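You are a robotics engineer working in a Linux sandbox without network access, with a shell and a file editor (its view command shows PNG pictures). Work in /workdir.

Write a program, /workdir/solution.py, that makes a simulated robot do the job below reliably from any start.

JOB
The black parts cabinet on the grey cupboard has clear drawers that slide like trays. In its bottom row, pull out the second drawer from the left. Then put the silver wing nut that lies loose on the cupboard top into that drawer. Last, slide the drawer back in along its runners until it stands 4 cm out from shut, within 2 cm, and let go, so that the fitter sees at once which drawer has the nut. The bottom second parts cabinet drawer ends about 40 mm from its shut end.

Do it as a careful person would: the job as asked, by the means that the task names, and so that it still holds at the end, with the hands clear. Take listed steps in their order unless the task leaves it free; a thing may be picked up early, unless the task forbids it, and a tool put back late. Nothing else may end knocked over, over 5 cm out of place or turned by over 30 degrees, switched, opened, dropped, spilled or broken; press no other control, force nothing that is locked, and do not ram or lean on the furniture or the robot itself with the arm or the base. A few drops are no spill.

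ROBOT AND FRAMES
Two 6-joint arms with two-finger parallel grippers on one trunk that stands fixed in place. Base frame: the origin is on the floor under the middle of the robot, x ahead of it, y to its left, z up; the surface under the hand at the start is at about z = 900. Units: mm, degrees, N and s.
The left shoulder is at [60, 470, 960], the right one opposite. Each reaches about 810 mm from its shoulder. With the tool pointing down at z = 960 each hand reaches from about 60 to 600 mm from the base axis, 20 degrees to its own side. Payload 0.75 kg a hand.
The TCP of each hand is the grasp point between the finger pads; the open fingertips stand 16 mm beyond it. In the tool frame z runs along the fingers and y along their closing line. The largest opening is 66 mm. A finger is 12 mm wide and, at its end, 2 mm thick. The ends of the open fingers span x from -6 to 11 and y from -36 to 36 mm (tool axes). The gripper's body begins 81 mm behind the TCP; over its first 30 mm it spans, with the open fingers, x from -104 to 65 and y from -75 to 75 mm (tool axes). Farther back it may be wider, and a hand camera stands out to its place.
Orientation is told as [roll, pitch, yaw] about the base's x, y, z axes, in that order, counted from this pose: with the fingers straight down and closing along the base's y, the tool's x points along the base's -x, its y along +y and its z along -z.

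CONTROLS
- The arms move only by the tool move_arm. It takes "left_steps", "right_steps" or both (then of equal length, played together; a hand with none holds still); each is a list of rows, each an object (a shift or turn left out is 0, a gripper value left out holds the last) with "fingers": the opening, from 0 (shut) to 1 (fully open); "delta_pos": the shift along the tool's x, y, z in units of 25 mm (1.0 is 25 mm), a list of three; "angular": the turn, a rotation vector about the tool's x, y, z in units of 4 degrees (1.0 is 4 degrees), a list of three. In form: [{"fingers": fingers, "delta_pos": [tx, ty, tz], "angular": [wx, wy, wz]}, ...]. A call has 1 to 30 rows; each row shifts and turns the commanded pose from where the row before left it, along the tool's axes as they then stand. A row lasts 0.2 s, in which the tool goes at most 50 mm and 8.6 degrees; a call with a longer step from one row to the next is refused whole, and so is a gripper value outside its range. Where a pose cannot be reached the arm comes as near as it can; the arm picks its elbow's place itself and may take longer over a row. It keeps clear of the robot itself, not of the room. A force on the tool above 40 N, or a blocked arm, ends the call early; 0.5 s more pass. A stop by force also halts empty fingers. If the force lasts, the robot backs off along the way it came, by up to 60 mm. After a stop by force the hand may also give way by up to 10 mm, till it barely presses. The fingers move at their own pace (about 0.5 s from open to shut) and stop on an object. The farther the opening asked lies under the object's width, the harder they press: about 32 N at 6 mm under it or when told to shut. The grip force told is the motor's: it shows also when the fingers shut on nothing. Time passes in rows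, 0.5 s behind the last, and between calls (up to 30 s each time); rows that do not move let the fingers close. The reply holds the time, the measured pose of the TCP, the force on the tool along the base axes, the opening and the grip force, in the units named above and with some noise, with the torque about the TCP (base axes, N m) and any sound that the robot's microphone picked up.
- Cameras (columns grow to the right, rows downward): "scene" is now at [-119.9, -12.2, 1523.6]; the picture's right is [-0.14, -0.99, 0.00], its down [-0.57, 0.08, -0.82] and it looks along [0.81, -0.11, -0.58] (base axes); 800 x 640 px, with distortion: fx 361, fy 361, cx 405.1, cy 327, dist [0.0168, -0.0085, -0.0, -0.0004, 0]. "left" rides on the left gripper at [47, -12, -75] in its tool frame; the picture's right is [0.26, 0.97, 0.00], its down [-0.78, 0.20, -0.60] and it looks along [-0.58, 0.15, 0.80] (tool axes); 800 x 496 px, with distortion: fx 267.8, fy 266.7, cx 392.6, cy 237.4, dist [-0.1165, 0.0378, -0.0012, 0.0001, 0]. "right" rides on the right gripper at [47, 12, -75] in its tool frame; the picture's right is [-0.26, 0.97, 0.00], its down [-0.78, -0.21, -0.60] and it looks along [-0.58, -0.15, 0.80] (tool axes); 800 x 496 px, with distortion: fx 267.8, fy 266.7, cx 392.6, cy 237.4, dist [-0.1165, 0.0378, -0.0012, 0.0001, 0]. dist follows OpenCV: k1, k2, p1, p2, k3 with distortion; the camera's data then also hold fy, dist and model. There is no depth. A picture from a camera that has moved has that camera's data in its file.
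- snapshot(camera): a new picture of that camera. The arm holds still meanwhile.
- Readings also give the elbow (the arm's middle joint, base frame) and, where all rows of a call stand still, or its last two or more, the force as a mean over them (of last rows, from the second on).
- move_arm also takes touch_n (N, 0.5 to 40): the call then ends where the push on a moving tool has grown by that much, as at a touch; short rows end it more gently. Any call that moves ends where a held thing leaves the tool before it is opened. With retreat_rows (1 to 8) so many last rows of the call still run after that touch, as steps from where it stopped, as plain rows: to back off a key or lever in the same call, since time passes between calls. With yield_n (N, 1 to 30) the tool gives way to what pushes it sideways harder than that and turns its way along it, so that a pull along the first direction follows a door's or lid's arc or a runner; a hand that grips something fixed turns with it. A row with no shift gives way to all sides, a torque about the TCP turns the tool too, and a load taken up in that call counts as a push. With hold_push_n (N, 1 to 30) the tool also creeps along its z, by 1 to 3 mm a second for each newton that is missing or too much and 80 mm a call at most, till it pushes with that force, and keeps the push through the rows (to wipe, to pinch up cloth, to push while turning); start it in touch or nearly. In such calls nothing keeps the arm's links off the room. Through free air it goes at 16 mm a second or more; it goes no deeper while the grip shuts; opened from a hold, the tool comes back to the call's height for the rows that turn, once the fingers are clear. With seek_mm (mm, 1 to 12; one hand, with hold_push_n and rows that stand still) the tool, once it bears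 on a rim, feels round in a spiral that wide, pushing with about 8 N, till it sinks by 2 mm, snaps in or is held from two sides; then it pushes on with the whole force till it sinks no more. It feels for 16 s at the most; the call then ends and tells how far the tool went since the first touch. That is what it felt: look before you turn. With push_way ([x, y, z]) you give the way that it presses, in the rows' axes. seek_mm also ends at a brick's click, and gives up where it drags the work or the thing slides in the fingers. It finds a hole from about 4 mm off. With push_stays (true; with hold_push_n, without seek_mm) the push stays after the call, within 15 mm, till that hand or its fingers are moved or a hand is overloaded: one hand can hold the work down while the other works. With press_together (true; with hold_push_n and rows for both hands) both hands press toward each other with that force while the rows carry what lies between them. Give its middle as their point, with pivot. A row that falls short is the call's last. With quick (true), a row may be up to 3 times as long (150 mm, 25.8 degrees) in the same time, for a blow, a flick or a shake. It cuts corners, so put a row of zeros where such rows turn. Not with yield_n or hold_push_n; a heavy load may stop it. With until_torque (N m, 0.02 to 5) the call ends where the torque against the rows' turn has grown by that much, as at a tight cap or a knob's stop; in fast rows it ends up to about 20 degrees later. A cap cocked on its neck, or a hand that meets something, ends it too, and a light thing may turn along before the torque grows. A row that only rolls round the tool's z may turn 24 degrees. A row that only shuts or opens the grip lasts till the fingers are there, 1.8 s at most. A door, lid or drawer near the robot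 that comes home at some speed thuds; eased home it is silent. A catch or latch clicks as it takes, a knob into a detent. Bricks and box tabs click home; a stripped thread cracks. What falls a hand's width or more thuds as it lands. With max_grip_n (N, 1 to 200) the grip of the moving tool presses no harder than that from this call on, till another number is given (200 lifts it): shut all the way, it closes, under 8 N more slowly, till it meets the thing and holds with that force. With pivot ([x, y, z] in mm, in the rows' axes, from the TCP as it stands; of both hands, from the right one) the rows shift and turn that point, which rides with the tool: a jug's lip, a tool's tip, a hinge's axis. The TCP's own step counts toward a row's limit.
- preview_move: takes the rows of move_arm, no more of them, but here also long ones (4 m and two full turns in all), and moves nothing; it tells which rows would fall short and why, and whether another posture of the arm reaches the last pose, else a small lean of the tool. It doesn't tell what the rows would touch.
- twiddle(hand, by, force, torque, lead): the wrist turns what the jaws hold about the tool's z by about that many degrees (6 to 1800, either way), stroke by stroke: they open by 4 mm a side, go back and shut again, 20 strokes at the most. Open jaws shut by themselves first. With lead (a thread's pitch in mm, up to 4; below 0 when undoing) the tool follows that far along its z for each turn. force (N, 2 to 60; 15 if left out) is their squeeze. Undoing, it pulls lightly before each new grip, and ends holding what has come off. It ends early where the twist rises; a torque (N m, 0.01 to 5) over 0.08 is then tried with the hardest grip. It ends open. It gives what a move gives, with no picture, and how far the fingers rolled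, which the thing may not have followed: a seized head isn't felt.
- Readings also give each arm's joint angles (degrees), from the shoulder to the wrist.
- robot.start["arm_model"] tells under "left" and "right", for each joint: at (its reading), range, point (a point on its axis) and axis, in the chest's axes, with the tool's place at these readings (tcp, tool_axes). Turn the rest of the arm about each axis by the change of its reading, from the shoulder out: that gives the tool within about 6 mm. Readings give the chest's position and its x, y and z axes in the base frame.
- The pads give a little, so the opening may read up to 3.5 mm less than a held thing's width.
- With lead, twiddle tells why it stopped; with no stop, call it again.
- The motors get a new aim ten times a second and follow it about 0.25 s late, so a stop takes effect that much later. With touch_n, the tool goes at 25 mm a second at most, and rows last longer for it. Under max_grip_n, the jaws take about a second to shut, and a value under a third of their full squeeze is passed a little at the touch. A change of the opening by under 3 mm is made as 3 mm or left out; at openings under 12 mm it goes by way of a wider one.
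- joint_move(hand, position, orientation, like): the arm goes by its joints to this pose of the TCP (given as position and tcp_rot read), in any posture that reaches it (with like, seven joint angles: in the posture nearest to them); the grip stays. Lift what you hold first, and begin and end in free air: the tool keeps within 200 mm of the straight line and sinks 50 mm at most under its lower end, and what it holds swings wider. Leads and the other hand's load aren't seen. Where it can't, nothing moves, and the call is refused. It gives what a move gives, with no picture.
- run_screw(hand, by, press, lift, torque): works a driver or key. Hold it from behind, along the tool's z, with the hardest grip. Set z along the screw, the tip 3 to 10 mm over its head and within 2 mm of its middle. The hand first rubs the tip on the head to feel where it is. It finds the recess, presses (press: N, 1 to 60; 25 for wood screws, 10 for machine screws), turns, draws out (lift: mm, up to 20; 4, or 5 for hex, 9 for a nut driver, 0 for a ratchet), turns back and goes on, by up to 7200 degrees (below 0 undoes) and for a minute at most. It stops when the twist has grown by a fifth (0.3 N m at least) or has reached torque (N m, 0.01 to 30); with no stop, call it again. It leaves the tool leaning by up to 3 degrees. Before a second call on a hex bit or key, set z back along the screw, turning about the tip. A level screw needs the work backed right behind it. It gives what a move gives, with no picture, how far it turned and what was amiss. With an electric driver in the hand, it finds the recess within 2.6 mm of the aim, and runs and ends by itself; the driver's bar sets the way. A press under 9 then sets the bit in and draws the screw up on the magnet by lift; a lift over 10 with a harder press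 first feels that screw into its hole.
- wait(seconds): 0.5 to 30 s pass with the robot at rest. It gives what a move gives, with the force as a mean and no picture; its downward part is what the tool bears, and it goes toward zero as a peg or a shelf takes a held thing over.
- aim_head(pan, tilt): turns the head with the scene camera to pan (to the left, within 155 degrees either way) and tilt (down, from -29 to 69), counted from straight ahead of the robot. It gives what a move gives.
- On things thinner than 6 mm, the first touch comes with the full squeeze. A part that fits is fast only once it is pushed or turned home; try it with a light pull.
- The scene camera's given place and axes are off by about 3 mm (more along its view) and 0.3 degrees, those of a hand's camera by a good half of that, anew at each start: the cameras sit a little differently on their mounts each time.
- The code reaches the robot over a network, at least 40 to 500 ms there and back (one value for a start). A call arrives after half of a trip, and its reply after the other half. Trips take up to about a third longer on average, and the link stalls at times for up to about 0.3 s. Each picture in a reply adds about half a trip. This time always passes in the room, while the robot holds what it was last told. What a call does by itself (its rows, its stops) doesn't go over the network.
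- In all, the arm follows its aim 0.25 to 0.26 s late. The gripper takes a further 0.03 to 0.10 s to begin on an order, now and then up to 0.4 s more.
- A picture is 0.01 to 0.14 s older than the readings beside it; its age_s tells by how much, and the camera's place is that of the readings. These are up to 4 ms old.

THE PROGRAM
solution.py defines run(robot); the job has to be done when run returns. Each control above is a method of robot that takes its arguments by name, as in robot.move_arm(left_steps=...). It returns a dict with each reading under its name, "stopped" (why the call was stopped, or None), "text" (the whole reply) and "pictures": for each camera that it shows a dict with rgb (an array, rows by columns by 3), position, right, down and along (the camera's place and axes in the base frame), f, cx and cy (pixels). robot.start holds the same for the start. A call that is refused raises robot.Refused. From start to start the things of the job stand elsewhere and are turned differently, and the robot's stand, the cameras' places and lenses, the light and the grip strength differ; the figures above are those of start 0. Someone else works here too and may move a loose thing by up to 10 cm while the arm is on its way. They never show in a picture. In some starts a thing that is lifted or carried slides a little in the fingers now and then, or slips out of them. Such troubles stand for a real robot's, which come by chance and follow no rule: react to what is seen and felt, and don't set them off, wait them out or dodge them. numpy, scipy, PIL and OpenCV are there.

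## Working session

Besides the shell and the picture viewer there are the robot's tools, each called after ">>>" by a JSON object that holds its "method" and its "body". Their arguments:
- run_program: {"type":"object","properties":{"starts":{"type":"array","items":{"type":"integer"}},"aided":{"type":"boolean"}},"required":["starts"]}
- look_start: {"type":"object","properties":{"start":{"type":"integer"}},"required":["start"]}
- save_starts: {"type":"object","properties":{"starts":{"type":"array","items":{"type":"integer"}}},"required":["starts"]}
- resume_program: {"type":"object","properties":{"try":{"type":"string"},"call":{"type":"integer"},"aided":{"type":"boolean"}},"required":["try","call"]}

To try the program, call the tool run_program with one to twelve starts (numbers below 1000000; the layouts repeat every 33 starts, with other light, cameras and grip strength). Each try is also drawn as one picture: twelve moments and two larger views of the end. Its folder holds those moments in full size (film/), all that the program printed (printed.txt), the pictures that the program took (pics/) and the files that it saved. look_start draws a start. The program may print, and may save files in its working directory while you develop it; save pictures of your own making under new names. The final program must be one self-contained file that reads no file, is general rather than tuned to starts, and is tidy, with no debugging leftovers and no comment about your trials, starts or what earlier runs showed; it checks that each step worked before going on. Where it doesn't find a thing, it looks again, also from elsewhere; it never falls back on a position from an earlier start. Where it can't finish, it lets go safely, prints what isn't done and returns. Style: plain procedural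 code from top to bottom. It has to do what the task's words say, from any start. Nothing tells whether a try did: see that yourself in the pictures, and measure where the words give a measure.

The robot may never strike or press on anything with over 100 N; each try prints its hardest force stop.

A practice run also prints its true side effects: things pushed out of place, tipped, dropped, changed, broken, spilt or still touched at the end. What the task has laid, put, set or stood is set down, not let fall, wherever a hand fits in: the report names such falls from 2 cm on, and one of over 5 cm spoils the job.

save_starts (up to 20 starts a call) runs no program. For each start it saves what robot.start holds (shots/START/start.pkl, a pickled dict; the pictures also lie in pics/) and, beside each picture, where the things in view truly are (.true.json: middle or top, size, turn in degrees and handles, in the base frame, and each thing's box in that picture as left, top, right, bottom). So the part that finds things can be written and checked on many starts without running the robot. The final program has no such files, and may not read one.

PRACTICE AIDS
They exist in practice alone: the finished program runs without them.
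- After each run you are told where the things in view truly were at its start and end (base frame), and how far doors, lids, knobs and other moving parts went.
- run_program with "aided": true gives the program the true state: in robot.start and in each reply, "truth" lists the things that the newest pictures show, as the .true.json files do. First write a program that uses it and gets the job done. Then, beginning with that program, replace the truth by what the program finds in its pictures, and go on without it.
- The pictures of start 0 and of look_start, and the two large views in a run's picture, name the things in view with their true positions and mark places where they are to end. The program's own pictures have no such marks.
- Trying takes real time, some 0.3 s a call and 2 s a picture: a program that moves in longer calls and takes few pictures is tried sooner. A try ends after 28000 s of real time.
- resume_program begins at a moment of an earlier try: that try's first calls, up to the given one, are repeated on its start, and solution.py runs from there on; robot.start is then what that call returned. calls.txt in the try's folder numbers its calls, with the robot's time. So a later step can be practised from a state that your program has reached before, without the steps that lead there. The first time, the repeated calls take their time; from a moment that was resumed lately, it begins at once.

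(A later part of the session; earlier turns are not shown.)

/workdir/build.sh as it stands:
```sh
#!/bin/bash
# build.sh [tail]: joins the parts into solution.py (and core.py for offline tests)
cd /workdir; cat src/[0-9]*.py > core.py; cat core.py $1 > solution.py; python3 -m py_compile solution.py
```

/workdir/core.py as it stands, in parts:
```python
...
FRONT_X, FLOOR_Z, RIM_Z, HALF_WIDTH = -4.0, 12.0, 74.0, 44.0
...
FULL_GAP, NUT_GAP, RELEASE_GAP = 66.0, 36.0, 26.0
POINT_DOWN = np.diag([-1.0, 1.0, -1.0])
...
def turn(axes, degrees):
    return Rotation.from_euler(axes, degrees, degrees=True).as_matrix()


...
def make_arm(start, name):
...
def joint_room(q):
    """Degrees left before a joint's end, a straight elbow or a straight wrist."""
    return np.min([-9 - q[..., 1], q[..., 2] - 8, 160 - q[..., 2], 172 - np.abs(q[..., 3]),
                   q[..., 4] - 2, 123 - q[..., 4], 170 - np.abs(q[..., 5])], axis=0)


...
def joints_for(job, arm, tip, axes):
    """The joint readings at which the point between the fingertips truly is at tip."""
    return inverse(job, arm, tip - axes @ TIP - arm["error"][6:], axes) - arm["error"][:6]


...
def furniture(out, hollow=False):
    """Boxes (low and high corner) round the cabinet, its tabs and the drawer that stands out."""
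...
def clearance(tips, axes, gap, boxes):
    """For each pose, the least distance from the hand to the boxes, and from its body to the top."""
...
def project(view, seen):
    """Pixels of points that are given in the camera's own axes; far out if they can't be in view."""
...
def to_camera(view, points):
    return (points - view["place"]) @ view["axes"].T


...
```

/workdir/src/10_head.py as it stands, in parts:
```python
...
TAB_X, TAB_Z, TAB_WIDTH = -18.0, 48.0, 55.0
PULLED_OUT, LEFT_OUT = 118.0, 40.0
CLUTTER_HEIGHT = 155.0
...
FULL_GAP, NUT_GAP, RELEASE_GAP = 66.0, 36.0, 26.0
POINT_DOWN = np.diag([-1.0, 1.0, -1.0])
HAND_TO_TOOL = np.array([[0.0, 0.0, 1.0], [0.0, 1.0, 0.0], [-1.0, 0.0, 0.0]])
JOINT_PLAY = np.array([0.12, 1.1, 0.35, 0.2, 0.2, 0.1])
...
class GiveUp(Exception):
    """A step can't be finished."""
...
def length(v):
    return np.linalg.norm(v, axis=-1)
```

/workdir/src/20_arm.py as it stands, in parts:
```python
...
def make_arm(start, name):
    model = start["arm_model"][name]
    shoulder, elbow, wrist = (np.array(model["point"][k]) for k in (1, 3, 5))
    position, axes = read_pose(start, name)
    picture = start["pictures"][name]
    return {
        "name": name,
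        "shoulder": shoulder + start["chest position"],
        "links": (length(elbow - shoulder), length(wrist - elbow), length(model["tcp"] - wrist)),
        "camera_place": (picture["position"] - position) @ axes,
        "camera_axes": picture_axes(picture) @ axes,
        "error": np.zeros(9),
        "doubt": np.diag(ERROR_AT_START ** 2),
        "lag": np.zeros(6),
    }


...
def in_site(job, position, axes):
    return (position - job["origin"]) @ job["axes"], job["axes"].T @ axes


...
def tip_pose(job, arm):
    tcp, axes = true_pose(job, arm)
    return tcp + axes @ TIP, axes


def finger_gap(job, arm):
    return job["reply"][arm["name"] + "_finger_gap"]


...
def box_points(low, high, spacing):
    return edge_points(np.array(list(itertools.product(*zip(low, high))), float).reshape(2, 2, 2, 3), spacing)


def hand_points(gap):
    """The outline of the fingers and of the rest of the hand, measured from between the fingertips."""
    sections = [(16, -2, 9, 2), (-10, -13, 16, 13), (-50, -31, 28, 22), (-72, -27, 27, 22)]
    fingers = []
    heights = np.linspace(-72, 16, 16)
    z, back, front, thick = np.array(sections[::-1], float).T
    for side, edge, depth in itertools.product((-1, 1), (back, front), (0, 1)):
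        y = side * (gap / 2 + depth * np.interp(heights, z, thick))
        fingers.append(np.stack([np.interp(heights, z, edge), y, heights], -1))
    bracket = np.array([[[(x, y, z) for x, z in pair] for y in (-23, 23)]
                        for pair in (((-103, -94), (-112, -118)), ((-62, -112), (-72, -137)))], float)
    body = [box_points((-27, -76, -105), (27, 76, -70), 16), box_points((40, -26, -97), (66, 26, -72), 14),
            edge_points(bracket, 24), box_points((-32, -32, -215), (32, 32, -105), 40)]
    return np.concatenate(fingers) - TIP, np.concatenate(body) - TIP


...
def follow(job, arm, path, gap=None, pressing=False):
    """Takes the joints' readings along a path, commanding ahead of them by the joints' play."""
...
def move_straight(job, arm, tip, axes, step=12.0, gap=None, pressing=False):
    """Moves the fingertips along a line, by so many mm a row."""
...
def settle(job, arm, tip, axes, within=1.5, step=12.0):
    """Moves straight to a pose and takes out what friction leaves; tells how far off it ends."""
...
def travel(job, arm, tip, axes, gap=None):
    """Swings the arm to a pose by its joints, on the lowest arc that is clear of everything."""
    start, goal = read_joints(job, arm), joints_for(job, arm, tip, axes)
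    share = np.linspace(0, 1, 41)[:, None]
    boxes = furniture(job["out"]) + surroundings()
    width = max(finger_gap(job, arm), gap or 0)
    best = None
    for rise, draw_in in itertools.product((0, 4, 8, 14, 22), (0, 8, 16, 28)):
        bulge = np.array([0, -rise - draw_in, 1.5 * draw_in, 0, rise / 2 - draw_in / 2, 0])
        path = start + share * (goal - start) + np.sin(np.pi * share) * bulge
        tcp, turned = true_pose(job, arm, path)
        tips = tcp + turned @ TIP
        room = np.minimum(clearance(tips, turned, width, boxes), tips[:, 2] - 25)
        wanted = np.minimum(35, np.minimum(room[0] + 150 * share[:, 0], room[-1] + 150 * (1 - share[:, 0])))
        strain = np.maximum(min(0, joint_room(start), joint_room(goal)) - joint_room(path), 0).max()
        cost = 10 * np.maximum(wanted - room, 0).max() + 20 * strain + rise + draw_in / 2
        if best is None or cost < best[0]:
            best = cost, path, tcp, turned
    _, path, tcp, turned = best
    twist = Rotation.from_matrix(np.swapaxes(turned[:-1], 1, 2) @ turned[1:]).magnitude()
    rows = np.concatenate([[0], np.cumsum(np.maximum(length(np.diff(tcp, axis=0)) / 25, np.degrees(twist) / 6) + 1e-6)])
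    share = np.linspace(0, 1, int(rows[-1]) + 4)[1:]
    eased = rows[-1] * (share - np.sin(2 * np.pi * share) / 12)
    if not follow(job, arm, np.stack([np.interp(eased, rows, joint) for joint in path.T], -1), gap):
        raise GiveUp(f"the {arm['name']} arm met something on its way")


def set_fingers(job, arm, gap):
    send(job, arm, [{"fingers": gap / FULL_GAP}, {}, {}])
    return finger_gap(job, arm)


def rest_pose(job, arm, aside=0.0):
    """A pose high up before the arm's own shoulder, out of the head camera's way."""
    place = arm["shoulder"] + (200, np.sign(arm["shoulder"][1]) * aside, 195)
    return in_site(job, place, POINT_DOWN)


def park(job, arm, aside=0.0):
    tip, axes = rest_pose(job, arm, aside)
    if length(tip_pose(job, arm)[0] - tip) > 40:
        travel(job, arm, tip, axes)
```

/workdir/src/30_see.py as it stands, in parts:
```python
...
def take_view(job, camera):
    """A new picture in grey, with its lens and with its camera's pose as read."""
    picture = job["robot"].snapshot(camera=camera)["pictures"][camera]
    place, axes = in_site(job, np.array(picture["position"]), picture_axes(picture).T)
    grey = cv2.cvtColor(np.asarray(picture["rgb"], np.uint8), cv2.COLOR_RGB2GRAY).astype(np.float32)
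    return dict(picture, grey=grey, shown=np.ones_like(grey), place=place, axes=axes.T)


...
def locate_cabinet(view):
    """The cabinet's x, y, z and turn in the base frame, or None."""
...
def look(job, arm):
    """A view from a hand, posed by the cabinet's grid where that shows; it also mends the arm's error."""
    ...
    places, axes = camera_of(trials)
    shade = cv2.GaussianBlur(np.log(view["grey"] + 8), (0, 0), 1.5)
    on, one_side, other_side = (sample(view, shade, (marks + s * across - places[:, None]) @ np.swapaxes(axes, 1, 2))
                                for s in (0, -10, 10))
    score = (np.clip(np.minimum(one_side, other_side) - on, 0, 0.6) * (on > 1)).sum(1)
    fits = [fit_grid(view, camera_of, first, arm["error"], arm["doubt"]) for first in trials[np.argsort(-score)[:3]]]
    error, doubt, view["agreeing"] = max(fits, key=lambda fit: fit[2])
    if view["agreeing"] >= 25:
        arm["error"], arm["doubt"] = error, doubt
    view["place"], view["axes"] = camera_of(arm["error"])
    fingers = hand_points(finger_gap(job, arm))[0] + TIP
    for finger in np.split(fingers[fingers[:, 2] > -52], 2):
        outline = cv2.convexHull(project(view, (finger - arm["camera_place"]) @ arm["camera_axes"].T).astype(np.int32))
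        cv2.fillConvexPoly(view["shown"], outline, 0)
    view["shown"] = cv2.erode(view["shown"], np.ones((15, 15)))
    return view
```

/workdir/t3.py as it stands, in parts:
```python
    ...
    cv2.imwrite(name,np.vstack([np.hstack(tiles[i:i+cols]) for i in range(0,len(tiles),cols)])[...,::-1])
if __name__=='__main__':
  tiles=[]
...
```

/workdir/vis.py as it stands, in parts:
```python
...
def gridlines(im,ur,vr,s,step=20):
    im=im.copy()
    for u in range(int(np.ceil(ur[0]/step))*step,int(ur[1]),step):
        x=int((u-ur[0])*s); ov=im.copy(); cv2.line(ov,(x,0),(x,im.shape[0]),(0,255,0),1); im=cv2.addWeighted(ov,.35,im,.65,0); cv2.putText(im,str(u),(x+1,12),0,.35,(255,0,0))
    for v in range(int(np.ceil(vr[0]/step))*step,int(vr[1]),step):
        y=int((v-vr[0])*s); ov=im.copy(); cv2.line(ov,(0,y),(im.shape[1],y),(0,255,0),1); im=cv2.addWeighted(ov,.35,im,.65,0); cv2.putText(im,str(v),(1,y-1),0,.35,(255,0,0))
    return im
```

```bash
cd /workdir && cat > t5.py <<'E'
import pickle,json,time,sys
from core import *
np.set_printoptions(precision=1,suppress=True,linewidth=200)
st=pickle.load(open(f'shots/0/start.pkl','rb'))
cabs=[(555,118),(555,68),(555,18),(555,-32),(555,-81),(555,-382),(605,169),(605,68),(705,169)]
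rpy=np.array(list(itertools.product((-15,-8,0,8,15),range(-50,11,5),range(-180,180,10))),float)
A=turn('xyz',rpy)@POINT_DOWN
for out in (118,):
  tips=np.array([(x,y,FLOOR_Z+4) for x in range(-95,-44,8) for y in (-16,-8,0,8,16)],float)
  t=time.time()
  C=np.array([np.minimum(clearance(np.tile(p,(len(A),1)),A,RELEASE_GAP,furniture(out,True)),99) for p in tips]); print(time.time()-t)
  i,j=np.unravel_index(C.argmax(),C.shape); print('best of all',tips[i],rpy[j],C[i,j])
  for c in cabs:
    job={'origin':np.array([c[0]+10,c[1],900.]),'axes':np.eye(3),'reply':st}
    for h in('left','right'):
        arm=make_arm(st,h)
        Q=np.array([joints_for(job,arm,p,A) for p in tips]); R=np.array([np.minimum(joint_room(joints_for(job,arm,p+(0,0,80),A)),joint_room(q)) for p,q in zip(tips,Q)])
        ok=(R>5)&(Q[...,2]>25)
        if not ok.any(): print(c,h,'none');continue
        i,j=np.unravel_index(np.where(ok,C,-99).argmax(),C.shape); print(c,h,tips[i],rpy[j],C[i,j].round(1),Q[i,j])
print('tab')
for c in cabs:
    job={'origin':np.array([c[0]+10,c[1],900.]),'axes':np.eye(3),'reply':st}
    for h in('left','right'):
        arm=make_arm(st,h)
        for pitch in (-45,-58):
            a=turn('y',pitch)@POINT_DOWN
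            P=np.array([(x,0,45.) for x in (-6,-66,-126,-166)]); q=joints_for(job,arm,P,a)
            print(c,h,pitch,'room',joint_room(q),'elbow',q[:,2],'q4',q[:,3],'q5',q[:,4],clearance(P[:1],a[None],66,furniture(0)[:4]))
E
python3 t5.py
```

```text
14.364672899246216
best of all [-79.   0.  16.] [   0.    5. -180.] 2.8055878
(555, 118) left [-79.   0.  16.] [   0.    5. -180.] 2.8 [-41.1 -39.4  43.8   3.3  81.8 138.6]
(555, 118) right [-71.   8.  16.] [  8. -50.  50.] -0.0 [ 52.1 -25.3  31.9  11.6  33.8  -8.4]
(555, 68) left [-71.  -8.  16.] [   8.   10. -180.] 2.4 [-44.  -36.1  38.7   1.1  74.6 136.5]
(555, 68) right [-71.   8.  16.] [  8. -50.  50.] -0.0 [ 48.8 -35.9  52.   21.1  25.5 -20. ]
(555, 18) left [-47.  -8.  16.] [ -8. -35.   0.] 1.6 [-51.8 -35.1  43.3  26.   55.1 -59.2]
(555, 18) right [-87.  -8.  16.] [  0. -45.   0.] 0.7 [ 60.8 -33.4  44.4 -44.5  61.7  76.7]
(555, -32) left [-87.   0.  16.] [  0. -45.   0.] 0.7 [-61.9 -27.8  33.8  43.   66.1 -73.7]
(555, -32) right [-47.   8.  16.] [  8. -35.   0.] 1.6 [ 50.9 -37.9  48.5 -26.4  52.6  59.5]
(555, -81) left [-71.  -8.  16.] [ -8. -50. -50.] -0.0 [-49.7 -33.6  47.7 -18.4  27.1  16.7]
(555, -81) right [-71.   8.  16.] [  -8.   10. -180.] 2.4 [  43.   -38.6   43.3   -0.9   72.5 -137.5]
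(555, -382) left none
(555, -382) right [-71.  -8.  16.] [   8.   10. -180.] 2.4 [  15.6  -64.9   86.6  -11.9   61.3 -158.6]
(605, 169) left [-79.   0.  16.] [   0.    5. -180.] 2.8 [-33.6 -36.9  39.3   2.8  83.4 146.2]
(605, 169) right none
(605, 68) left [-47.  -8.  16.] [ -8. -35.   0.] 1.6 [-44.4 -36.1  45.2  22.4  51.3 -51.3]
(605, 68) right [-71.   8.  16.] [  8. -50.  50.] -0.0 [ 45.  -26.8  34.7  21.2  34.4 -21.1]
(705, 169) left [-47.  -8.  16.] [ -8. -35.   0.] 1.6 [-29.7 -30.6  34.9  11.8  51.6 -31.7]
(705, 169) right none
tab
(555, 118) left -45 room [38.2 45.4 47.5 49.8] elbow [63.6 76.3 86.1 91.4] q4 [43.  47.9 51.2 52.4] q5 [47.4 47.4 49.5 51.8] [-8.5]
(555, 118) left -58 room [39.6 43.8 48.4 52.1] elbow [73.6 84.6 93.1 97.6] q4 [69.1 72.7 73.5 72.8] q5 [42.3 45.8 50.4 54.1] [-0.9]
(555, 118) right -45 room [-8. -8. -8. -8.] elbow [0. 0. 0. 0.] q4 [-38.5 -40.  -41.5 -42.4] q5 [77.8 81.  84.4 86.9] [-8.5]
(555, 118) right -58 room [-8. -8. -8. -8.] elbow [0. 0. 0. 0.] q4 [-51.9 -53.4 -54.8 -55.7] q5 [71.4 75.3 79.6 82.6] [-0.9]
(555, 68) left -45 room [30.2 38.3 44.5 47.8] elbow [49.4 63.8 74.2 79.5] q4 [41.  45.6 48.8 50. ] q5 [54.4 53.4 54.8 56.6] [-8.5]
(555, 68) left -58 room [32.4 39.  44.1 46.7] elbow [60.8 72.6 81.3 85.8] q4 [64.  67.8 69.2 69. ] q5 [47.7 50.4 54.5 57.7] [-0.9]
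(555, 68) right -45 room [-8.  -8.   6.1 18.9] elbow [ 0.   0.  14.1 28.5] q4 [-37.5 -39.2 -41.6 -43.4] q5 [77.  80.3 78.6 76. ] [-8.5]
(555, 68) right -58 room [-8.  -3.5 17.  21. ] elbow [ 0.   4.5 32.  39.6] q4 [-50.9 -53.2 -58.1 -59.3] q5 [70.1 72.9 69.7 71.1] [-0.9]
(555, 18) left -45 room [18.6 29.2 36.  39.4] elbow [28.  47.6 59.6 65.5] q4 [38.5 43.1 46.3 47.6] q5 [64.1 60.6 60.8 62. ] [-8.5]
(555, 18) left -58 room [23.2 30.7 36.1 38.8] elbow [43.9 57.8 67.5 72.2] q4 [58.8 63.1 65.1 65.4] q5 [54.2 55.7 58.9 61.7] [-0.9]
(555, 18) right -45 room [-8.  20.1 28.5 32.3] elbow [ 0.  30.7 46.3 53.2] q4 [-36.3 -41.1 -44.5 -45.9] q5 [76.1 67.6 66.1 66.7] [-8.5]
(555, 18) right -58 room [13.4 23.4 29.4 32.3] elbow [25.1 44.2 55.4 60.6] q4 [-54.5 -59.7 -62.2 -62.9] q5 [60.8 60.3 62.6 65.1] [-0.9]
(555, -32) left -45 room [-8.  12.8 25.1 29.2] elbow [ 0.  20.8 40.1 47.6] q4 [36.7 40.2 43.7 45.2] q5 [76.4 71.7 68.6 68.8] [-8.5]
(555, -32) left -58 room [ 3.3 19.9 26.5 29.5] elbow [11.3 37.6 50.  55.5] q4 [51.9 58.3 61.1 61.9] q5 [65.5 62.4 64.3 66.5] [-0.9]
(555, -32) right -45 room [22.5 32.  38.5 41.8] elbow [35.3 52.6 64.  69.7] q4 [-39.3 -43.9 -47.  -48.3] q5 [60.9 58.4 59.  60.4] [-8.5]
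(555, -32) right -58 room [26.1 33.2 38.4 41.1] elbow [49.2 62.3 71.6 76.2] q4 [-60.3 -64.4 -66.2 -66.4] q5 [52.2 54.1 57.6 60.6] [-0.9]
(555, -81) left -45 room [-8.  -8.  -8.   9.2] elbow [ 0.   0.   0.  17.2] q4 [37.8 39.4 41.  42.7] q5 [77.2 80.5 84.1 80.3] [-8.5]
(555, -81) left -58 room [-8. -8. 12. 17.] elbow [ 0.   0.  22.4 32.1] q4 [51.2 52.8 56.8 58.4] q5 [70.5 74.5 72.6 73.2] [-0.9]
(555, -81) right -45 room [32.5 40.4 46.5 49.8] elbow [53.5 67.3 77.5 82.8] q4 [-41.6 -46.2 -49.4 -50.7] q5 [52.5 51.8 53.4 55.3] [-8.5]
(555, -81) right -58 room [34.4 40.9 46.  48.7] elbow [64.4 75.9 84.5 89. ] q4 [-65.3 -69.  -70.3 -70. ] q5 [46.3 49.2 53.4 56.8] [-0.9]
(555, -382) left -45 room [-8. -8. -8. -8.] elbow [0. 0. 0. 0.] q4 [41.5 42.4 43.2 43.7] q5 [80.9 83.4 86.  87.8] [-8.5]
(555, -382) left -58 room [-8. -8. -8. -8.] elbow [0. 0. 0. 0.] q4 [54.8 55.7 56.4 56.9] q5 [76.4 79.4 82.6 84.8] [-0.9]
(555, -382) right -45 room [16.9 16.  17.8 20.8] elbow [100.8 113.3 124.4 131. ] q4 [-32.4 -41.8 -48.5 -50.4] q5 [18.9 18.  19.8 22.8] [-8.5]
(555, -382) right -58 room [12.3 15.9 19.8 20.1] elbow [110.5 122.6 133.4 139.9] q4 [-113.6 -116.8 -111.5 -103.7] q5 [14.3 17.9 21.8 25.2] [-0.9]
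(605, 169) left -45 room [37.4 39.2 40.1 41.9] elbow [62.1 76.9 88.6 95.1] q4 [38.9 45.5 50.7 53. ] q5 [42.7 41.2 42.1 43.9] [-8.5]
(605, 169) left -58 room [33.1 35.7 39.9 43.4] elbow [ 73.3  86.2  96.6 102.4] q4 [69.1 75.5 78.3 78.4] q5 [35.1 37.7 41.9 45.4] [-0.9]
(605, 169) right -45 room [-8. -8. -8. -8.] elbow [0. 0. 0. 0.] q4 [-38.1 -39.5 -40.9 -41.7] q5 [76.2 79.  82.1 84.2] [-8.5]
(605, 169) right -58 room [-8. -8. -8. -8.] elbow [0. 0. 0. 0.] q4 [-51.6 -52.9 -54.2 -55.1] q5 [69.7 73.2 77.  79.7] [-0.9]
(605, 68) left -45 room [20.4 31.7 39.5 43.6] elbow [31.3 52.2 65.7 72.6] q4 [36.  41.9 46.3 48.4] q5 [58.6 54.1 53.5 54.4] [-8.5]
(605, 68) left -58 room [25.2 33.6 39.9 43.3] elbow [47.6 63.  74.2 80. ] q4 [58.5 64.8 68.2 69.1] q5 [47.2 48.1 51.  53.7] [-0.9]
(605, 68) right -45 room [-8.  -8.  -8.  -2.5] elbow [0.  0.  0.  5.5] q4 [-36.1 -37.8 -39.5 -40.8] q5 [74.5 77.5 80.9 81.3] [-8.5]
(605, 68) right -58 room [-8.  -8.   6.2 15.7] elbow [ 0.   0.  14.2 29.5] q4 [-49.5 -51.2 -54.7 -57.6] q5 [67.  70.8 70.7 69.5] [-0.9]
(705, 169) left -45 room [ 8.9 30.2 39.9 39.2] elbow [16.9 49.4 67.5 76.9] q4 [25.7 34.  41.2 45.5] q5 [57.2 45.6 41.9 41.2] [-8.5]
(705, 169) left -58 room [22.2 32.5 33.8 35.7] elbow [42.  62.8 77.9 86.2] q4 [49.8 62.7 71.7 75.5] q5 [36.9 34.5 35.8 37.7] [-0.9]
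(705, 169) right -45 room [-8. -8. -8. -8.] elbow [0. 0. 0. 0.] q4 [-35.9 -37.2 -38.6 -39.5] q5 [72.  74.4 77.1 79. ] [-8.5]
(705, 169) right -58 room [-8. -8. -8. -8.] elbow [0. 0. 0. 0.] q4 [-49.2 -50.6 -52.  -52.9] q5 [64.6 67.6 70.9 73.2] [-0.9]
```

```bash
cd /workdir && python3 - <<'E'
p='/workdir/src/20_arm.py'; s=open(p).read()
s=s.replace("box_points((-27, -76, -105), (27, 76, -70), 16)","box_points((-27, -76, -111), (27, 76, -80), 16)")
s=s.replace('''    if not follow(job, arm, np.stack([np.interp(eased, rows, joint) for joint in path.T], -1), gap):
        raise GiveUp(f"the {arm['name']} arm met something on its way")
''','''    return follow(job, arm, np.stack([np.interp(eased, rows, joint) for joint in path.T], -1), gap)
''')
open(p,'w').write(s)
p='/workdir/src/10_head.py'; s=open(p).read()
s=s.replace("PULLED_OUT, LEFT_OUT = 118.0, 40.0","PULLED_OUT, LEFT_OUT = 122.0, 40.0")
open(p,'w').write(s)
E
cat > src/50_drawer.py <<'E'
# ---------------------------------------------------------------- finding the cabinet

def aim_head(job, place):
    """Turns the head toward a place."""
    x, y, z = job["origin"] + job["axes"] @ place - job["head"]
    pan, tilt = np.degrees([np.arctan2(y, x), np.arctan2(-z, np.hypot(x, y))])
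    job["reply"] = job["robot"].aim_head(pan=float(pan), tilt=float(min(tilt, 65)))


def find_cabinet(job):
    """Sets the cabinet's frame, with both arms drawn out of the head camera's way."""
    for aside, ahead in itertools.product((0, 160), (0, -400, 400)):
        for arm in job["arms"]:
            if ahead == 0:
                move_straight(job, arm, *rest_pose(job, arm, aside), step=30)
        aim_head(job, np.array([560.0, ahead, 1000.0]))
        found = locate_cabinet(take_view(job, "scene"))
        if found is not None:
            job["origin"], job["axes"] = found[:3], turn("z", found[3])
            return
    raise GiveUp("the parts cabinet was not found")


def take_bearings(job, arm):
    """Shows the cabinet to a hand that hasn't seen it yet, to learn the error of that arm's readings."""
    shoulder = in_site(job, arm["shoulder"], POINT_DOWN)[0]
    for back, height, pitch in ((210, 150, -45), (250, 190, -55), (170, 130, -55)):
        if arm["placed"]:
            return
        tip = np.array([-back, np.clip(shoulder[1], -150, 50), height])
        yaw = np.degrees(np.arctan2(tip[1] - shoulder[1], tip[0] - shoulder[0])) / 2
        travel(job, arm, tip, turn("yz", (pitch, yaw)) @ POINT_DOWN, FULL_GAP)
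        look(job, arm)
    if not arm["placed"]:
        raise GiveUp(f"the {arm['name']} hand's camera doesn't find the cabinet")


# ---------------------------------------------------------------- the drawer

def tab_grip(out):
    """Where the fingertips are when they hold the tab of a drawer that stands so far out."""
    return np.array([TAB_X + 9 - out, 0, TAB_Z - 3])


def take_tab(job, arm):
    """Shuts the fingers on both ends of the drawer's tab; tells whether they hold it."""
    grip = tab_grip(job["out"])
    travel(job, arm, grip + (-50, 0, 20), TAB_AXES, FULL_GAP)
    for _ in range(4):
        look(job, arm)
        if length(tip_pose(job, arm)[0] - grip + (24, 0, 0)) < 2.5:
            break
        settle(job, arm, grip - (24, 0, 0), TAB_AXES)
    for out in np.arange(job["out"], max(job["out"] - 50, -9), -8):
        settle(job, arm, tab_grip(out), TAB_AXES, within=2, step=6)
        if holds_tab(set_fingers(job, arm, TAB_WIDTH - 15)):
            return True
        set_fingers(job, arm, FULL_GAP)
    return False


def holds_tab(gap):
    return TAB_WIDTH - 6 < gap < TAB_WIDTH + 4


def slide_drawer(job, goal):
    """Slides the drawer by its tab till it stands so far out, and lets go."""
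    stroke = np.array([tab_grip(0), tab_grip(PULLED_OUT + 50)])
    arm = max(job["arms"], key=lambda arm: joint_room(joints_for(job, arm, stroke, TAB_AXES)).min())
    work_with(job, arm)
    for _ in range(3):
        held = take_tab(job, arm)
        for _ in range(4 * held):
            look(job, arm)
            tip = tip_pose(job, arm)[0]
            job["out"] = tab_grip(0)[0] - tip[0]
            held = holds_tab(finger_gap(job, arm))
            if abs(job["out"] - goal) < 2.5 or not held:
                break
            move_straight(job, arm, tip + (job["out"] - goal, 0, 0), TAB_AXES, step=7, pressing=True)
        set_fingers(job, arm, FULL_GAP)
        move_straight(job, arm, tip_pose(job, arm)[0] + (-35, 0, 12), TAB_AXES)
        if held and abs(job["out"] - goal) < 7:
            return
    raise GiveUp(f"the drawer could not be slid to {goal:.0f} mm out")


def work_with(job, arm):
    """Gets the other arm out of the way and this one ready."""
    for other in job["arms"]:
        if other is not arm:
            park(job, other)
    take_bearings(job, arm)


E
python3 - <<'E'
p='/workdir/src/10_head.py'; s=open(p).read()
s=s.replace('''HAND_TO_TOOL =''','''TAB_AXES = Rotation.from_euler("y", -58, degrees=True).as_matrix() @ POINT_DOWN
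HAND_TO_TOOL =''')
open(p,'w').write(s)
p='/workdir/src/20_arm.py'; s=open(p).read()
s=s.replace('''        "lag": np.zeros(6),
''','''        "placed": False,
        "lag": np.zeros(6),
''')
open(p,'w').write(s)
p='/workdir/src/30_see.py'; s=open(p).read()
s=s.replace('''arm["error"], arm["doubt"] = error, doubt''','''arm["error"], arm["doubt"], arm["placed"] = error, doubt, True''')
open(p,'w').write(s)
E
echo >> src/40_nut.py; echo >> src/40_nut.py
cat > dev.py <<'E'

# ---- development wrapper
import pickle as _pk, sys as _sys
np.set_printoptions(precision=1, suppress=True, linewidth=200)
_LOG = []
_J = {}
def _note(*a):
    print(f"[{_J['job']['reply']['time']:.0f}]" if 'job' in _J else '', *a)
def _wrap(name, show):
    f = globals()[name]
    def g(*a, **k):
        if a and isinstance(a[0], dict) and 'robot' in a[0]: _J['job'] = a[0]
        r = f(*a, **k)
        show(r, *a, **k)
        return r
    globals()[name] = g
def _v(view, tag):
    _LOG.append((tag, {k: v for k, v in view.items() if k not in ('grey',)}, dict(out=_J['job']['out'], origin=_J['job']['origin'], axes=_J['job']['axes'], time=_J['job']['reply']['time'])))
    return len(_LOG) - 1
_wrap('look', lambda r, job, arm: _note('look', _v(r, arm['name']), arm['name'][0], r['agreeing'], 'tip', tip_pose(job, arm)[0], 'err', arm['error']))
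_wrap('settle', lambda r, job, arm, tip, *a, **k: _note(' settle', tip, 'miss', tip_pose(job, arm)[0] - tip))
_wrap('travel', lambda r, job, arm, tip, axes, *a, **k: _note(' travel', arm['name'][0], tip, Rotation.from_matrix(axes @ POINT_DOWN).as_euler('xyz', degrees=True), 'miss', tip_pose(job, arm)[0] - tip))
_wrap('set_fingers', lambda r, job, arm, gap: _note(' fingers', gap, '->', r, job['reply'][arm['name'] + '_grasp_force']))
_wrap('find_cabinet', lambda r, job: _note('cabinet', job['origin'], np.degrees(np.arcsin(job['axes'][1, 0])).round(2)))
_wrap('slide_drawer', lambda r, job, goal: _note('slid', goal, job['out']))
def _save():
    _pk.dump(_LOG, open('log.pkl', 'wb'))
E
cat dev.py > tail1.py; cat >> tail1.py <<'E'
def run(robot):
    job = {"robot": robot, "reply": robot.start, "origin": np.zeros(3), "axes": np.eye(3), "out": 0.0,
           "head": np.array(robot.start["pictures"]["scene"]["position"]),
           "arms": [make_arm(robot.start, name) for name in ("left", "right")]}
    try:
        find_cabinet(job)
        slide_drawer(job, PULLED_OUT)
        stroke = np.array([tab_grip(0), tab_grip(PULLED_OUT + 50)])
        arm = max(job["arms"], key=lambda arm: joint_room(joints_for(job, arm, stroke, TAB_AXES)).min())
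        look(job, arm)
        sg = 1 if arm['name']=='left' else -1
        for tip, rpy in (((-170,0,110),(0,-35,0)),((-90,0,115),(0,-30,0)),((-90,0,115),(0,-30,-sg*35)),((-110,sg*110,90),(0,-40,-sg*70))):
            travel(job, arm, np.array(tip,float), turn('xyz',rpy)@POINT_DOWN); look(job, arm)
        park(job, arm)
        aim_head(job, np.array([-100.,-50,0])); _v(take_view(job,'scene'),'scene')
        slide_drawer(job, LEFT_OUT)
        look(job, arm)
        park(job, arm)
    finally:
        _save()
E
./build.sh tail1.py
```

```text
(no output)
```

>>> {"method": "run_program", "body": {"starts": [0], "aided": true}}

```text
start 0: the program ran to its end; ended at 101 s after 56 calls; force stops 0; side effects: none; picture: runs/007_start0/film.png
truly, at the start (base frame, mm): bottom second parts cabinet drawer middle [638.0, 68.0, 929.0], slid to 0.0 (shut 0.0, open 125.0); wing nut middle [317.0, -85.0, 910.0], turned -71.0 degrees; bottom second parts cabinet drawer inside top [640.0, 68.0, 912.0], turned -90.0 degrees; washer middle [614.0, 162.0, 1132.0], turned -76.0 degrees; nut middle [614.0, 169.0, 1062.0], turned -57.0 degrees; nut middle [614.0, 72.0, 1135.0], turned -74.0 degrees; washer middle [615.0, -126.0, 1132.0], turned -70.0 degrees; top left parts cabinet drawer middle [638.0, 166.0, 1148.0], slid to 0.0 (shut 0.0, open 125.0); second left parts cabinet drawer middle [638.0, 166.0, 1075.0], slid to 0.0 (shut 0.0, open 125.0); top second parts cabinet drawer middle [638.0, 68.0, 1148.0], slid to 0.0 (shut 0.0, open 125.0); top third parts cabinet drawer middle [638.0, -29.0, 1148.0], slid to 0.0 (shut 0.0, open 125.0); top right parts cabinet drawer middle [638.0, -125.0, 1148.0], slid to 0.0 (shut 0.0, open 125.0);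 washer middle [659.0, 167.0, 1132.0], turned -64.0 degrees; second second parts cabinet drawer middle [638.0, 68.0, 1075.0], slid to 0.0 (shut 0.0, open 125.0); second third parts cabinet drawer middle [638.0, -29.0, 1075.0], slid to 0.0 (shut 0.0, open 125.0); second right parts cabinet drawer middle [638.0, -125.0, 1075.0], slid to 0.0 (shut 0.0, open 125.0)
truly, at the end (base frame, mm): bottom second parts cabinet drawer middle [604.0, 68.0, 929.0], slid to 34.2 (shut 0.0, open 125.0); wing nut middle [317.0, -85.0, 910.0], turned -71.0 degrees; bottom second parts cabinet drawer inside top [605.0, 68.0, 912.0], turned -90.0 degrees; safety goggles middle [468.0, 530.0, 997.0], turned -100.0 degrees; measuring jug middle [403.0, -398.0, 972.0], turned -70.0 degrees; top tool cabinet drawer middle [419.0, 700.0, 872.0], slid to 0.0 (shut 0.0, open 375.0); torch middle [468.0, 850.0, 982.0], turned -70.0 degrees
truly, parts that move: bottom second parts cabinet drawer slides from 0 (shut) to 125 (open) mm: 0 at the start, 0 to 124.8 on the way, 34.2 at the end; top left parts cabinet drawer slides from 0 (shut) to 125 (open) mm: 0 at the start, 0 to 0 on the way, 0 at the end; second left parts cabinet drawer slides from 0 (shut) to 125 (open) mm: 0 at the start, 0 to 0 on the way, 0 at the end; top second parts cabinet drawer slides from 0 (shut) to 125 (open) mm: 0 at the start, 0 to 0 on the way, 0 at the end; top third parts cabinet drawer slides from 0 (shut) to 125 (open) mm: 0 at the start, 0 to 0 on the way, 0 at the end; top right parts cabinet drawer slides from 0 (shut) to 125 (open) mm: 0 at the start, 0 to 0 on the way, 0 at the end; second second parts cabinet drawer slides from 0 (shut) to 125 (open) mm: 0 at the start, 0 to 0 on the way, 0 at the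 end; second third parts cabinet drawer slides from 0 (shut) to 125 (open) mm: 0 at the start, 0 to 0 on the way, 0 at the end
 -4.3 -0.8  0.6]
[18]  travel l [-59.   0.  65.] [  0. -58.   0.] miss [-1.2 -0.4 -8.1]
[18] look 1 l 69 tip [-63.    2.5  53. ] err [-0.7 -0.2  0.1 -0.8 -1.4 -1.2 -7.4 -0.6  3.6]
[23]  settle [-33.   0.  45.] miss [-1.2  0.5 -0.1]
[23] look 2 l 49 tip [-34.4   0.6  45. ] err [-0.7 -0.2  0.1 -0.9 -1.3 -1.1 -7.2 -1.   3.6]
[31]  settle [-9.  0. 45.] miss [-2.  -1.5 -2.1]
[32]  fingers 40.0 -> 55.2 32.0
[32] look 3 l 35 tip [-11.2  -0.   43.2] err [-0.7 -0.3  0.1 -1.1 -1.2 -1.1 -7.3 -1.1  3.7]
[37] look 4 l 77 tip [-126.4    1.3   45.8] err [-0.5 -0.4  0.2 -1.7 -1.8 -0.3 -8.3 -1.7  6.1]
[39] look 5 l 82 tip [-131.6    1.2   46.5] err [-0.5 -0.5  0.2 -2.  -1.9 -0.  -8.6 -1.9  7.2]
[41]  fingers 66.0 -> 66.0 0.1
[43] slid 122.0 122.64043690044522
[43] look 6 l 87 tip [-165.4    6.6   59.5] err [-0.5 -0.6  0.1 -2.  -2.  -0.1 -8.9 -2.   7.9]
[47]  travel l [-170.    0.  110.] [  0. -35.   0.] miss [-0.5  3.3 -6. ]
[47] look 7 l 76 tip [-165.8    6.   102.9] err [-0.2 -0.3  0.6 -0.9 -2.2 -1.5 -8.7 -3.3 10.4]
[50]  travel l [-90.   0. 115.] [  0. -30.   0.] miss [-0.3  2.2 -5. ]
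[50] look 8 l 52 tip [-87.9   3.  106.3] err [  0.    0.    0.7  -0.1  -3.2  -1.8 -11.4  -2.6   8.4]
[54]  travel l [-90.   0. 115.] [  0. -30. -35.] miss [ 0.2  0.7 -1.1]
[54] look 9 l 68 tip [-88.8   0.5 113.6] err [  0.    0.1   0.7   0.   -3.5  -1.7 -11.6  -2.6   7.8]
[60]  travel l [-110.  110.   90.] [ -0. -40. -70.] miss [ 2.2  0.2 -0.2]
[60] look 10 l 99 tip [-108.4  108.7   92.4] err [ -0.1   0.    0.5  -0.1  -3.2  -1.9 -11.1  -2.7   9.1]
[66]  travel l [-305.6  405.7  253.9] [ 0.   0.  -0.1] miss [-2.8  4.4  2.1]
[74]  travel l [-181.6    0.    65. ] [  0. -58.   0.] miss [ 0.8  3.2 -8.1]
[74] look 12 l 77 tip [-181.6    6.    57.8] err [  0.   -0.    0.7  -0.6  -2.8  -1.5 -11.6  -3.1  11.3]
[78]  settle [-155.6    0.    45. ] miss [ 0.   0.7 -0.3]
[78] look 13 l 88 tip [-156.5    0.7   45.3] err [  0.   -0.1   0.8  -0.8  -2.8  -1.3 -11.9  -3.3  12.4]
[83]  settle [-131.6    0.    45. ] miss [0.3 0.1 0.5]
[84]  fingers 40.0 -> 55.5 31.9
[84] look 14 l 84 tip [-131.7    1.8   46.6] err [  0.   -0.1   0.8  -1.1  -2.8  -1.  -11.9  -3.6  13.3]
[88] look 15 l 42 tip [-48.9   0.7  44.4] err [  0.    0.    0.8  -1.1  -2.9  -1.1 -11.6  -3.5  13. ]
[91]  fingers 66.0 -> 66.0 0.0
[93] slid 40.0 39.89947971071272
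[93] look 16 l 75 tip [-83.8   1.6  50.7] err [ -0.    0.1   0.8  -0.8  -2.6  -1.3 -12.   -3.9  12.8]
[101]  travel l [-305.6  405.7  253.9] [ 0.   0.  -0.1] miss [ 0.8  3.2 -4.4]
```

```bash
cd /workdir && cat > lg.py <<'E'
import pickle,sys,cv2,numpy as np
from core import *
def load(run): return pickle.load(open(f'/workdir/runs/{run}/log.pkl','rb'))
def wire(v,im,lo,hi,col):
    C=np.array(list(itertools.product(*zip(lo,hi))),float).reshape(2,2,2,3)
    for ax in range(3):
        for a,b in zip(*np.moveaxis(C,ax,0).reshape(2,4,3)):
            S=to_camera(v,np.linspace(a,b,20)); P=project(v,S)
            for p,s in zip(P,S):
                if s[2]>5: cv2.circle(im,(int(round(p[0])),int(round(p[1]))),1,col,-1)
if __name__=='__main__':
    L=load(sys.argv[1]); cols=int(sys.argv[2]); sc=float(sys.argv[3]); T=[]
    for a in sys.argv[4:]:
        w=a.endswith('w'); k=int(a.rstrip('w')); tag,v,j=L[k]; im=np.array(v['rgb']).copy()
        if w:
            out=j['out']; wire(v,im,(FRONT_X-out,-HALF_WIDTH,FLOOR_Z-3),(0,HALF_WIDTH,RIM_Z),(0,255,0)); wire(v,im,(TAB_X-out,-27.5,TAB_Z),(FRONT_X-out,27.5,TAB_Z),(255,0,0))
        im=cv2.resize(im,(int(800*sc),int(496*sc)),interpolation=cv2.INTER_AREA) if im.shape[0]!=496 or sc!=1 else im
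        cv2.putText(im,str(k),(5,18),0,.6,(255,255,0),2); T.append(im)
    while len(T)%cols: T.append(T[0]*0)
    cv2.imwrite('/workdir/pics/z.png',np.vstack([np.hstack(T[i:i+cols]) for i in range(0,len(T),cols)])[...,::-1])
E
rm -f pics/z.png; python3 lg.py 007_start0 2 1 3 6 7w 8w 10 10w 11 16
```

```text
(no output)
```

View /workdir/pics/z.png

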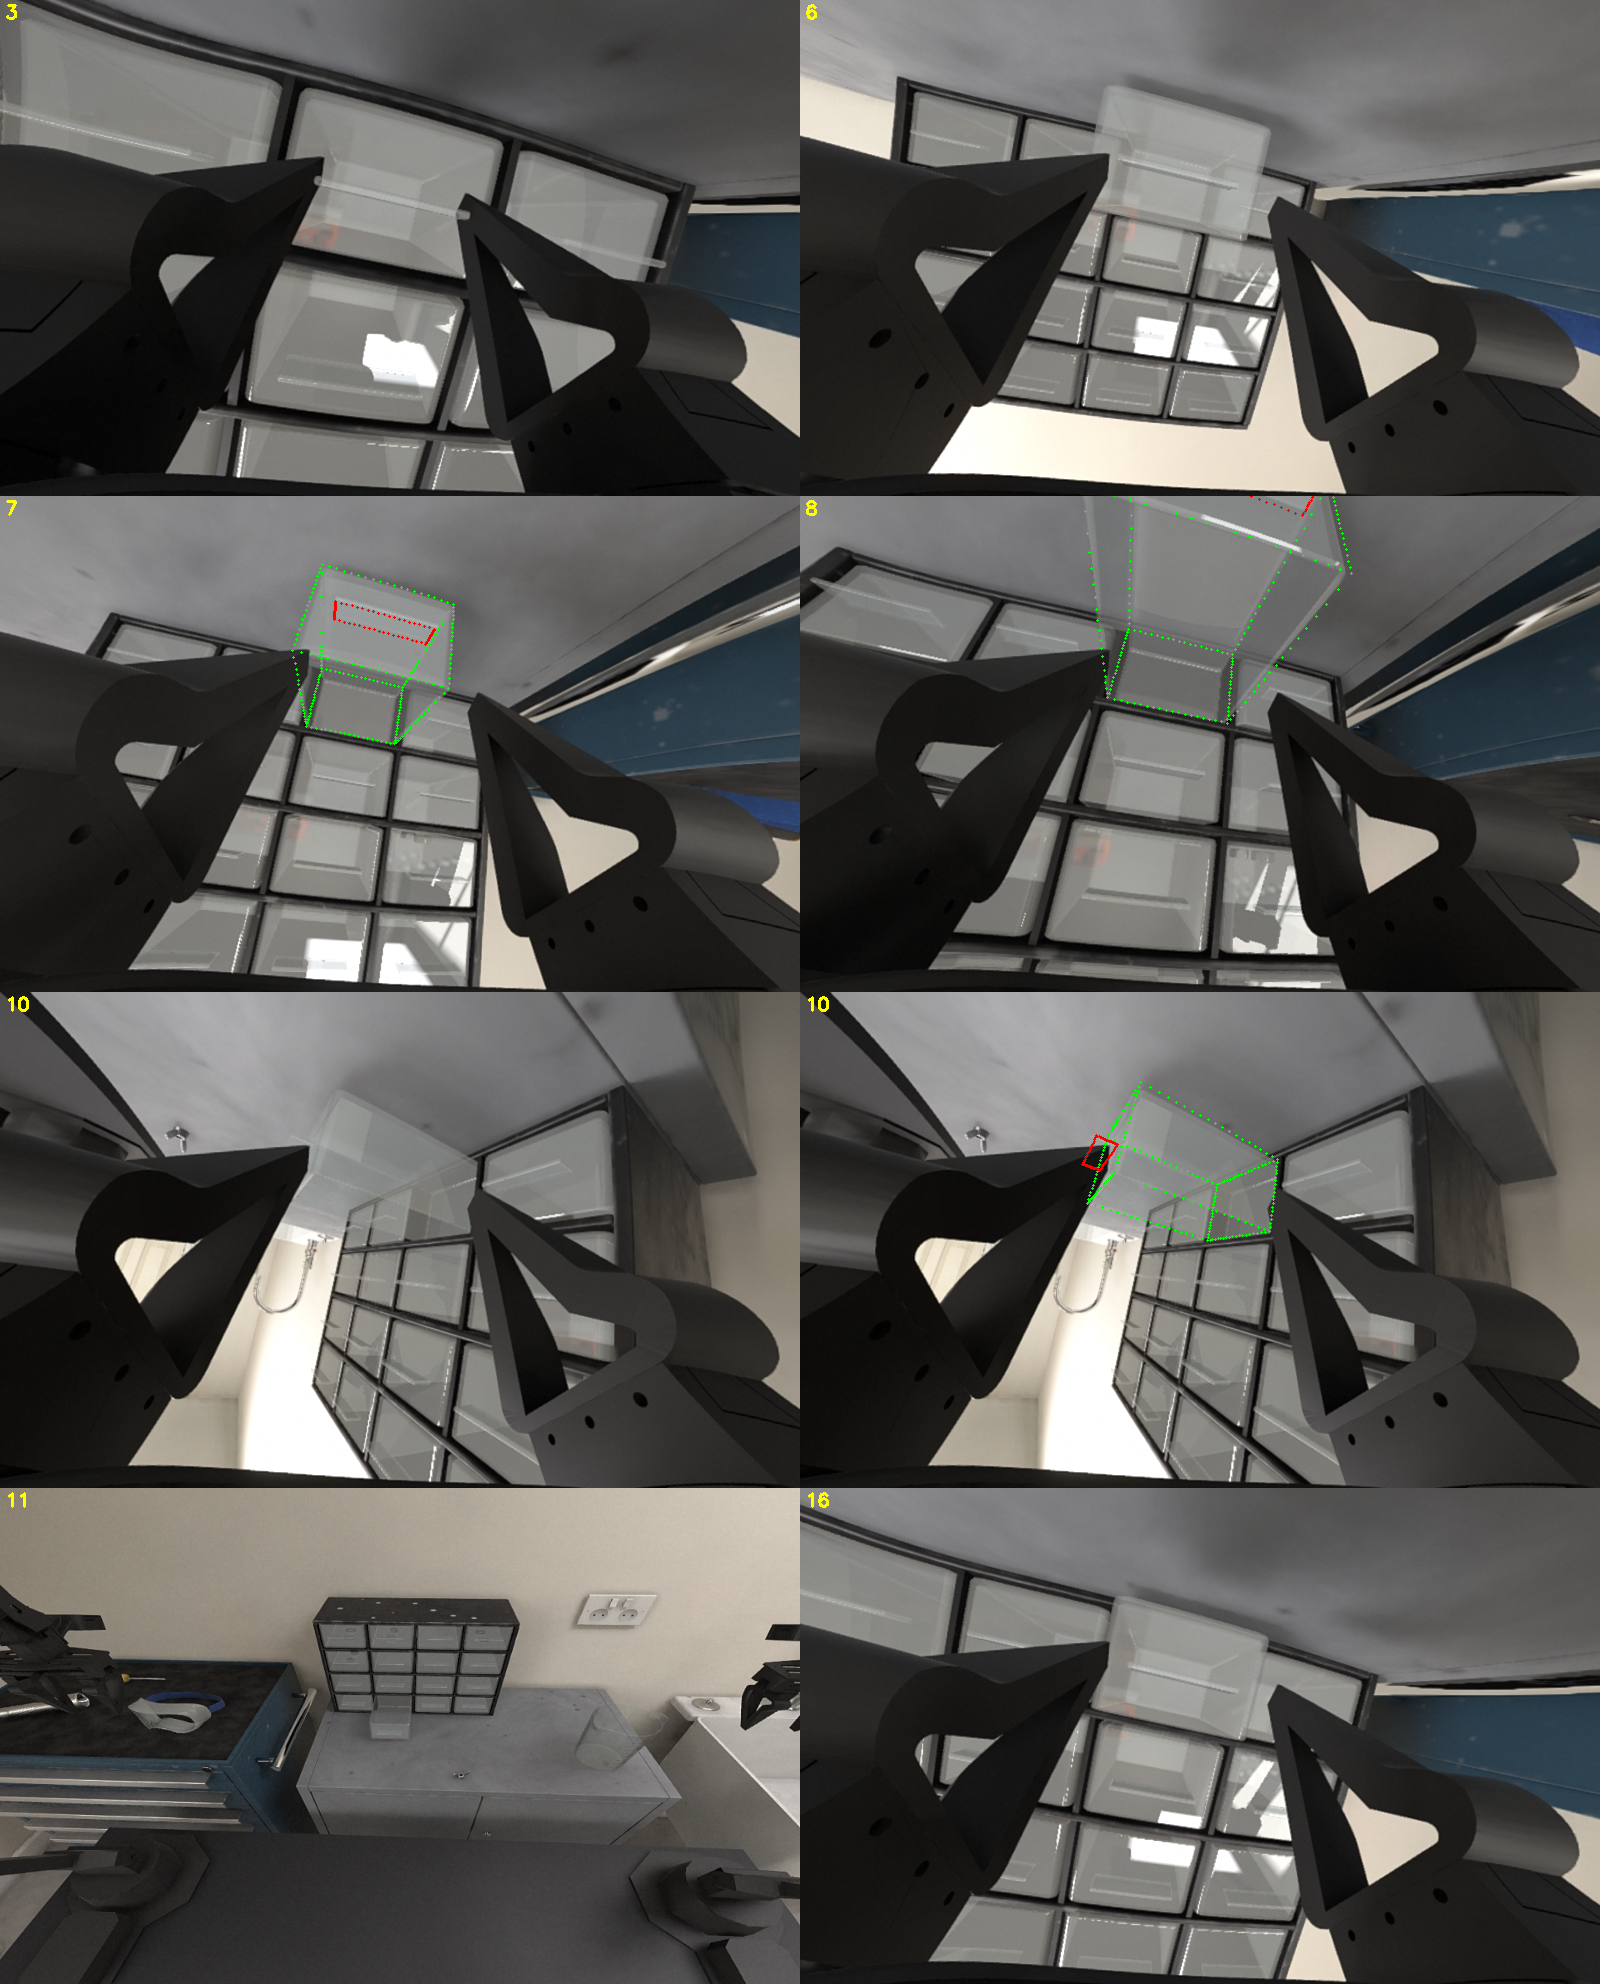

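```bash
cd /workdir && rm -f pics/z.png && python3 - <<'E'
from lg import *
from vis import gridlines
L=load('007_start0')
def orth(k,o,eu,ev,ur,vr,s=4):
    v=L[k][1]; u=np.arange(*ur,1/s); w=np.arange(*vr,1/s)
    P=np.array(o,float)+u[None,:,None]*np.array(eu)+w[:,None,None]*np.array(ev)
    px=project(v,to_camera(v,P)); im=cv2.remap(np.array(v['rgb']),px,None,cv2.INTER_CUBIC)
    im=np.clip((im.astype(float)-70)*2,0,255).astype(np.uint8)
    im=gridlines(im,ur,vr,s,20); cv2.putText(im,str(k),(30,40),0,.8,(255,255,0),2); return im
a=[orth(10,(0,44,0),(1,0,0),(0,0,-1),(-150,20),(-100,20)),orth(6,(-127,0,0),(0,-1,0),(0,0,-1),(-85,85),(-100,20))]
b=[orth(8,(0,0,72),(1,0,0),(0,-1,0),(-150,20),(-60,60)),orth(9,(0,0,72),(1,0,0),(0,-1,0),(-150,20),(-60,60))]
c=[orth(7,(0,0,72),(1,0,0),(0,-1,0),(-150,20),(-60,60)),orth(7,(-127,0,0),(0,-1,0),(0,0,-1),(-85,85),(-100,20))]
cv2.imwrite('pics/z.png',np.vstack([np.hstack(x) for x in (a,b,c)])[...,::-1])
E
```

```text
(no output)
```

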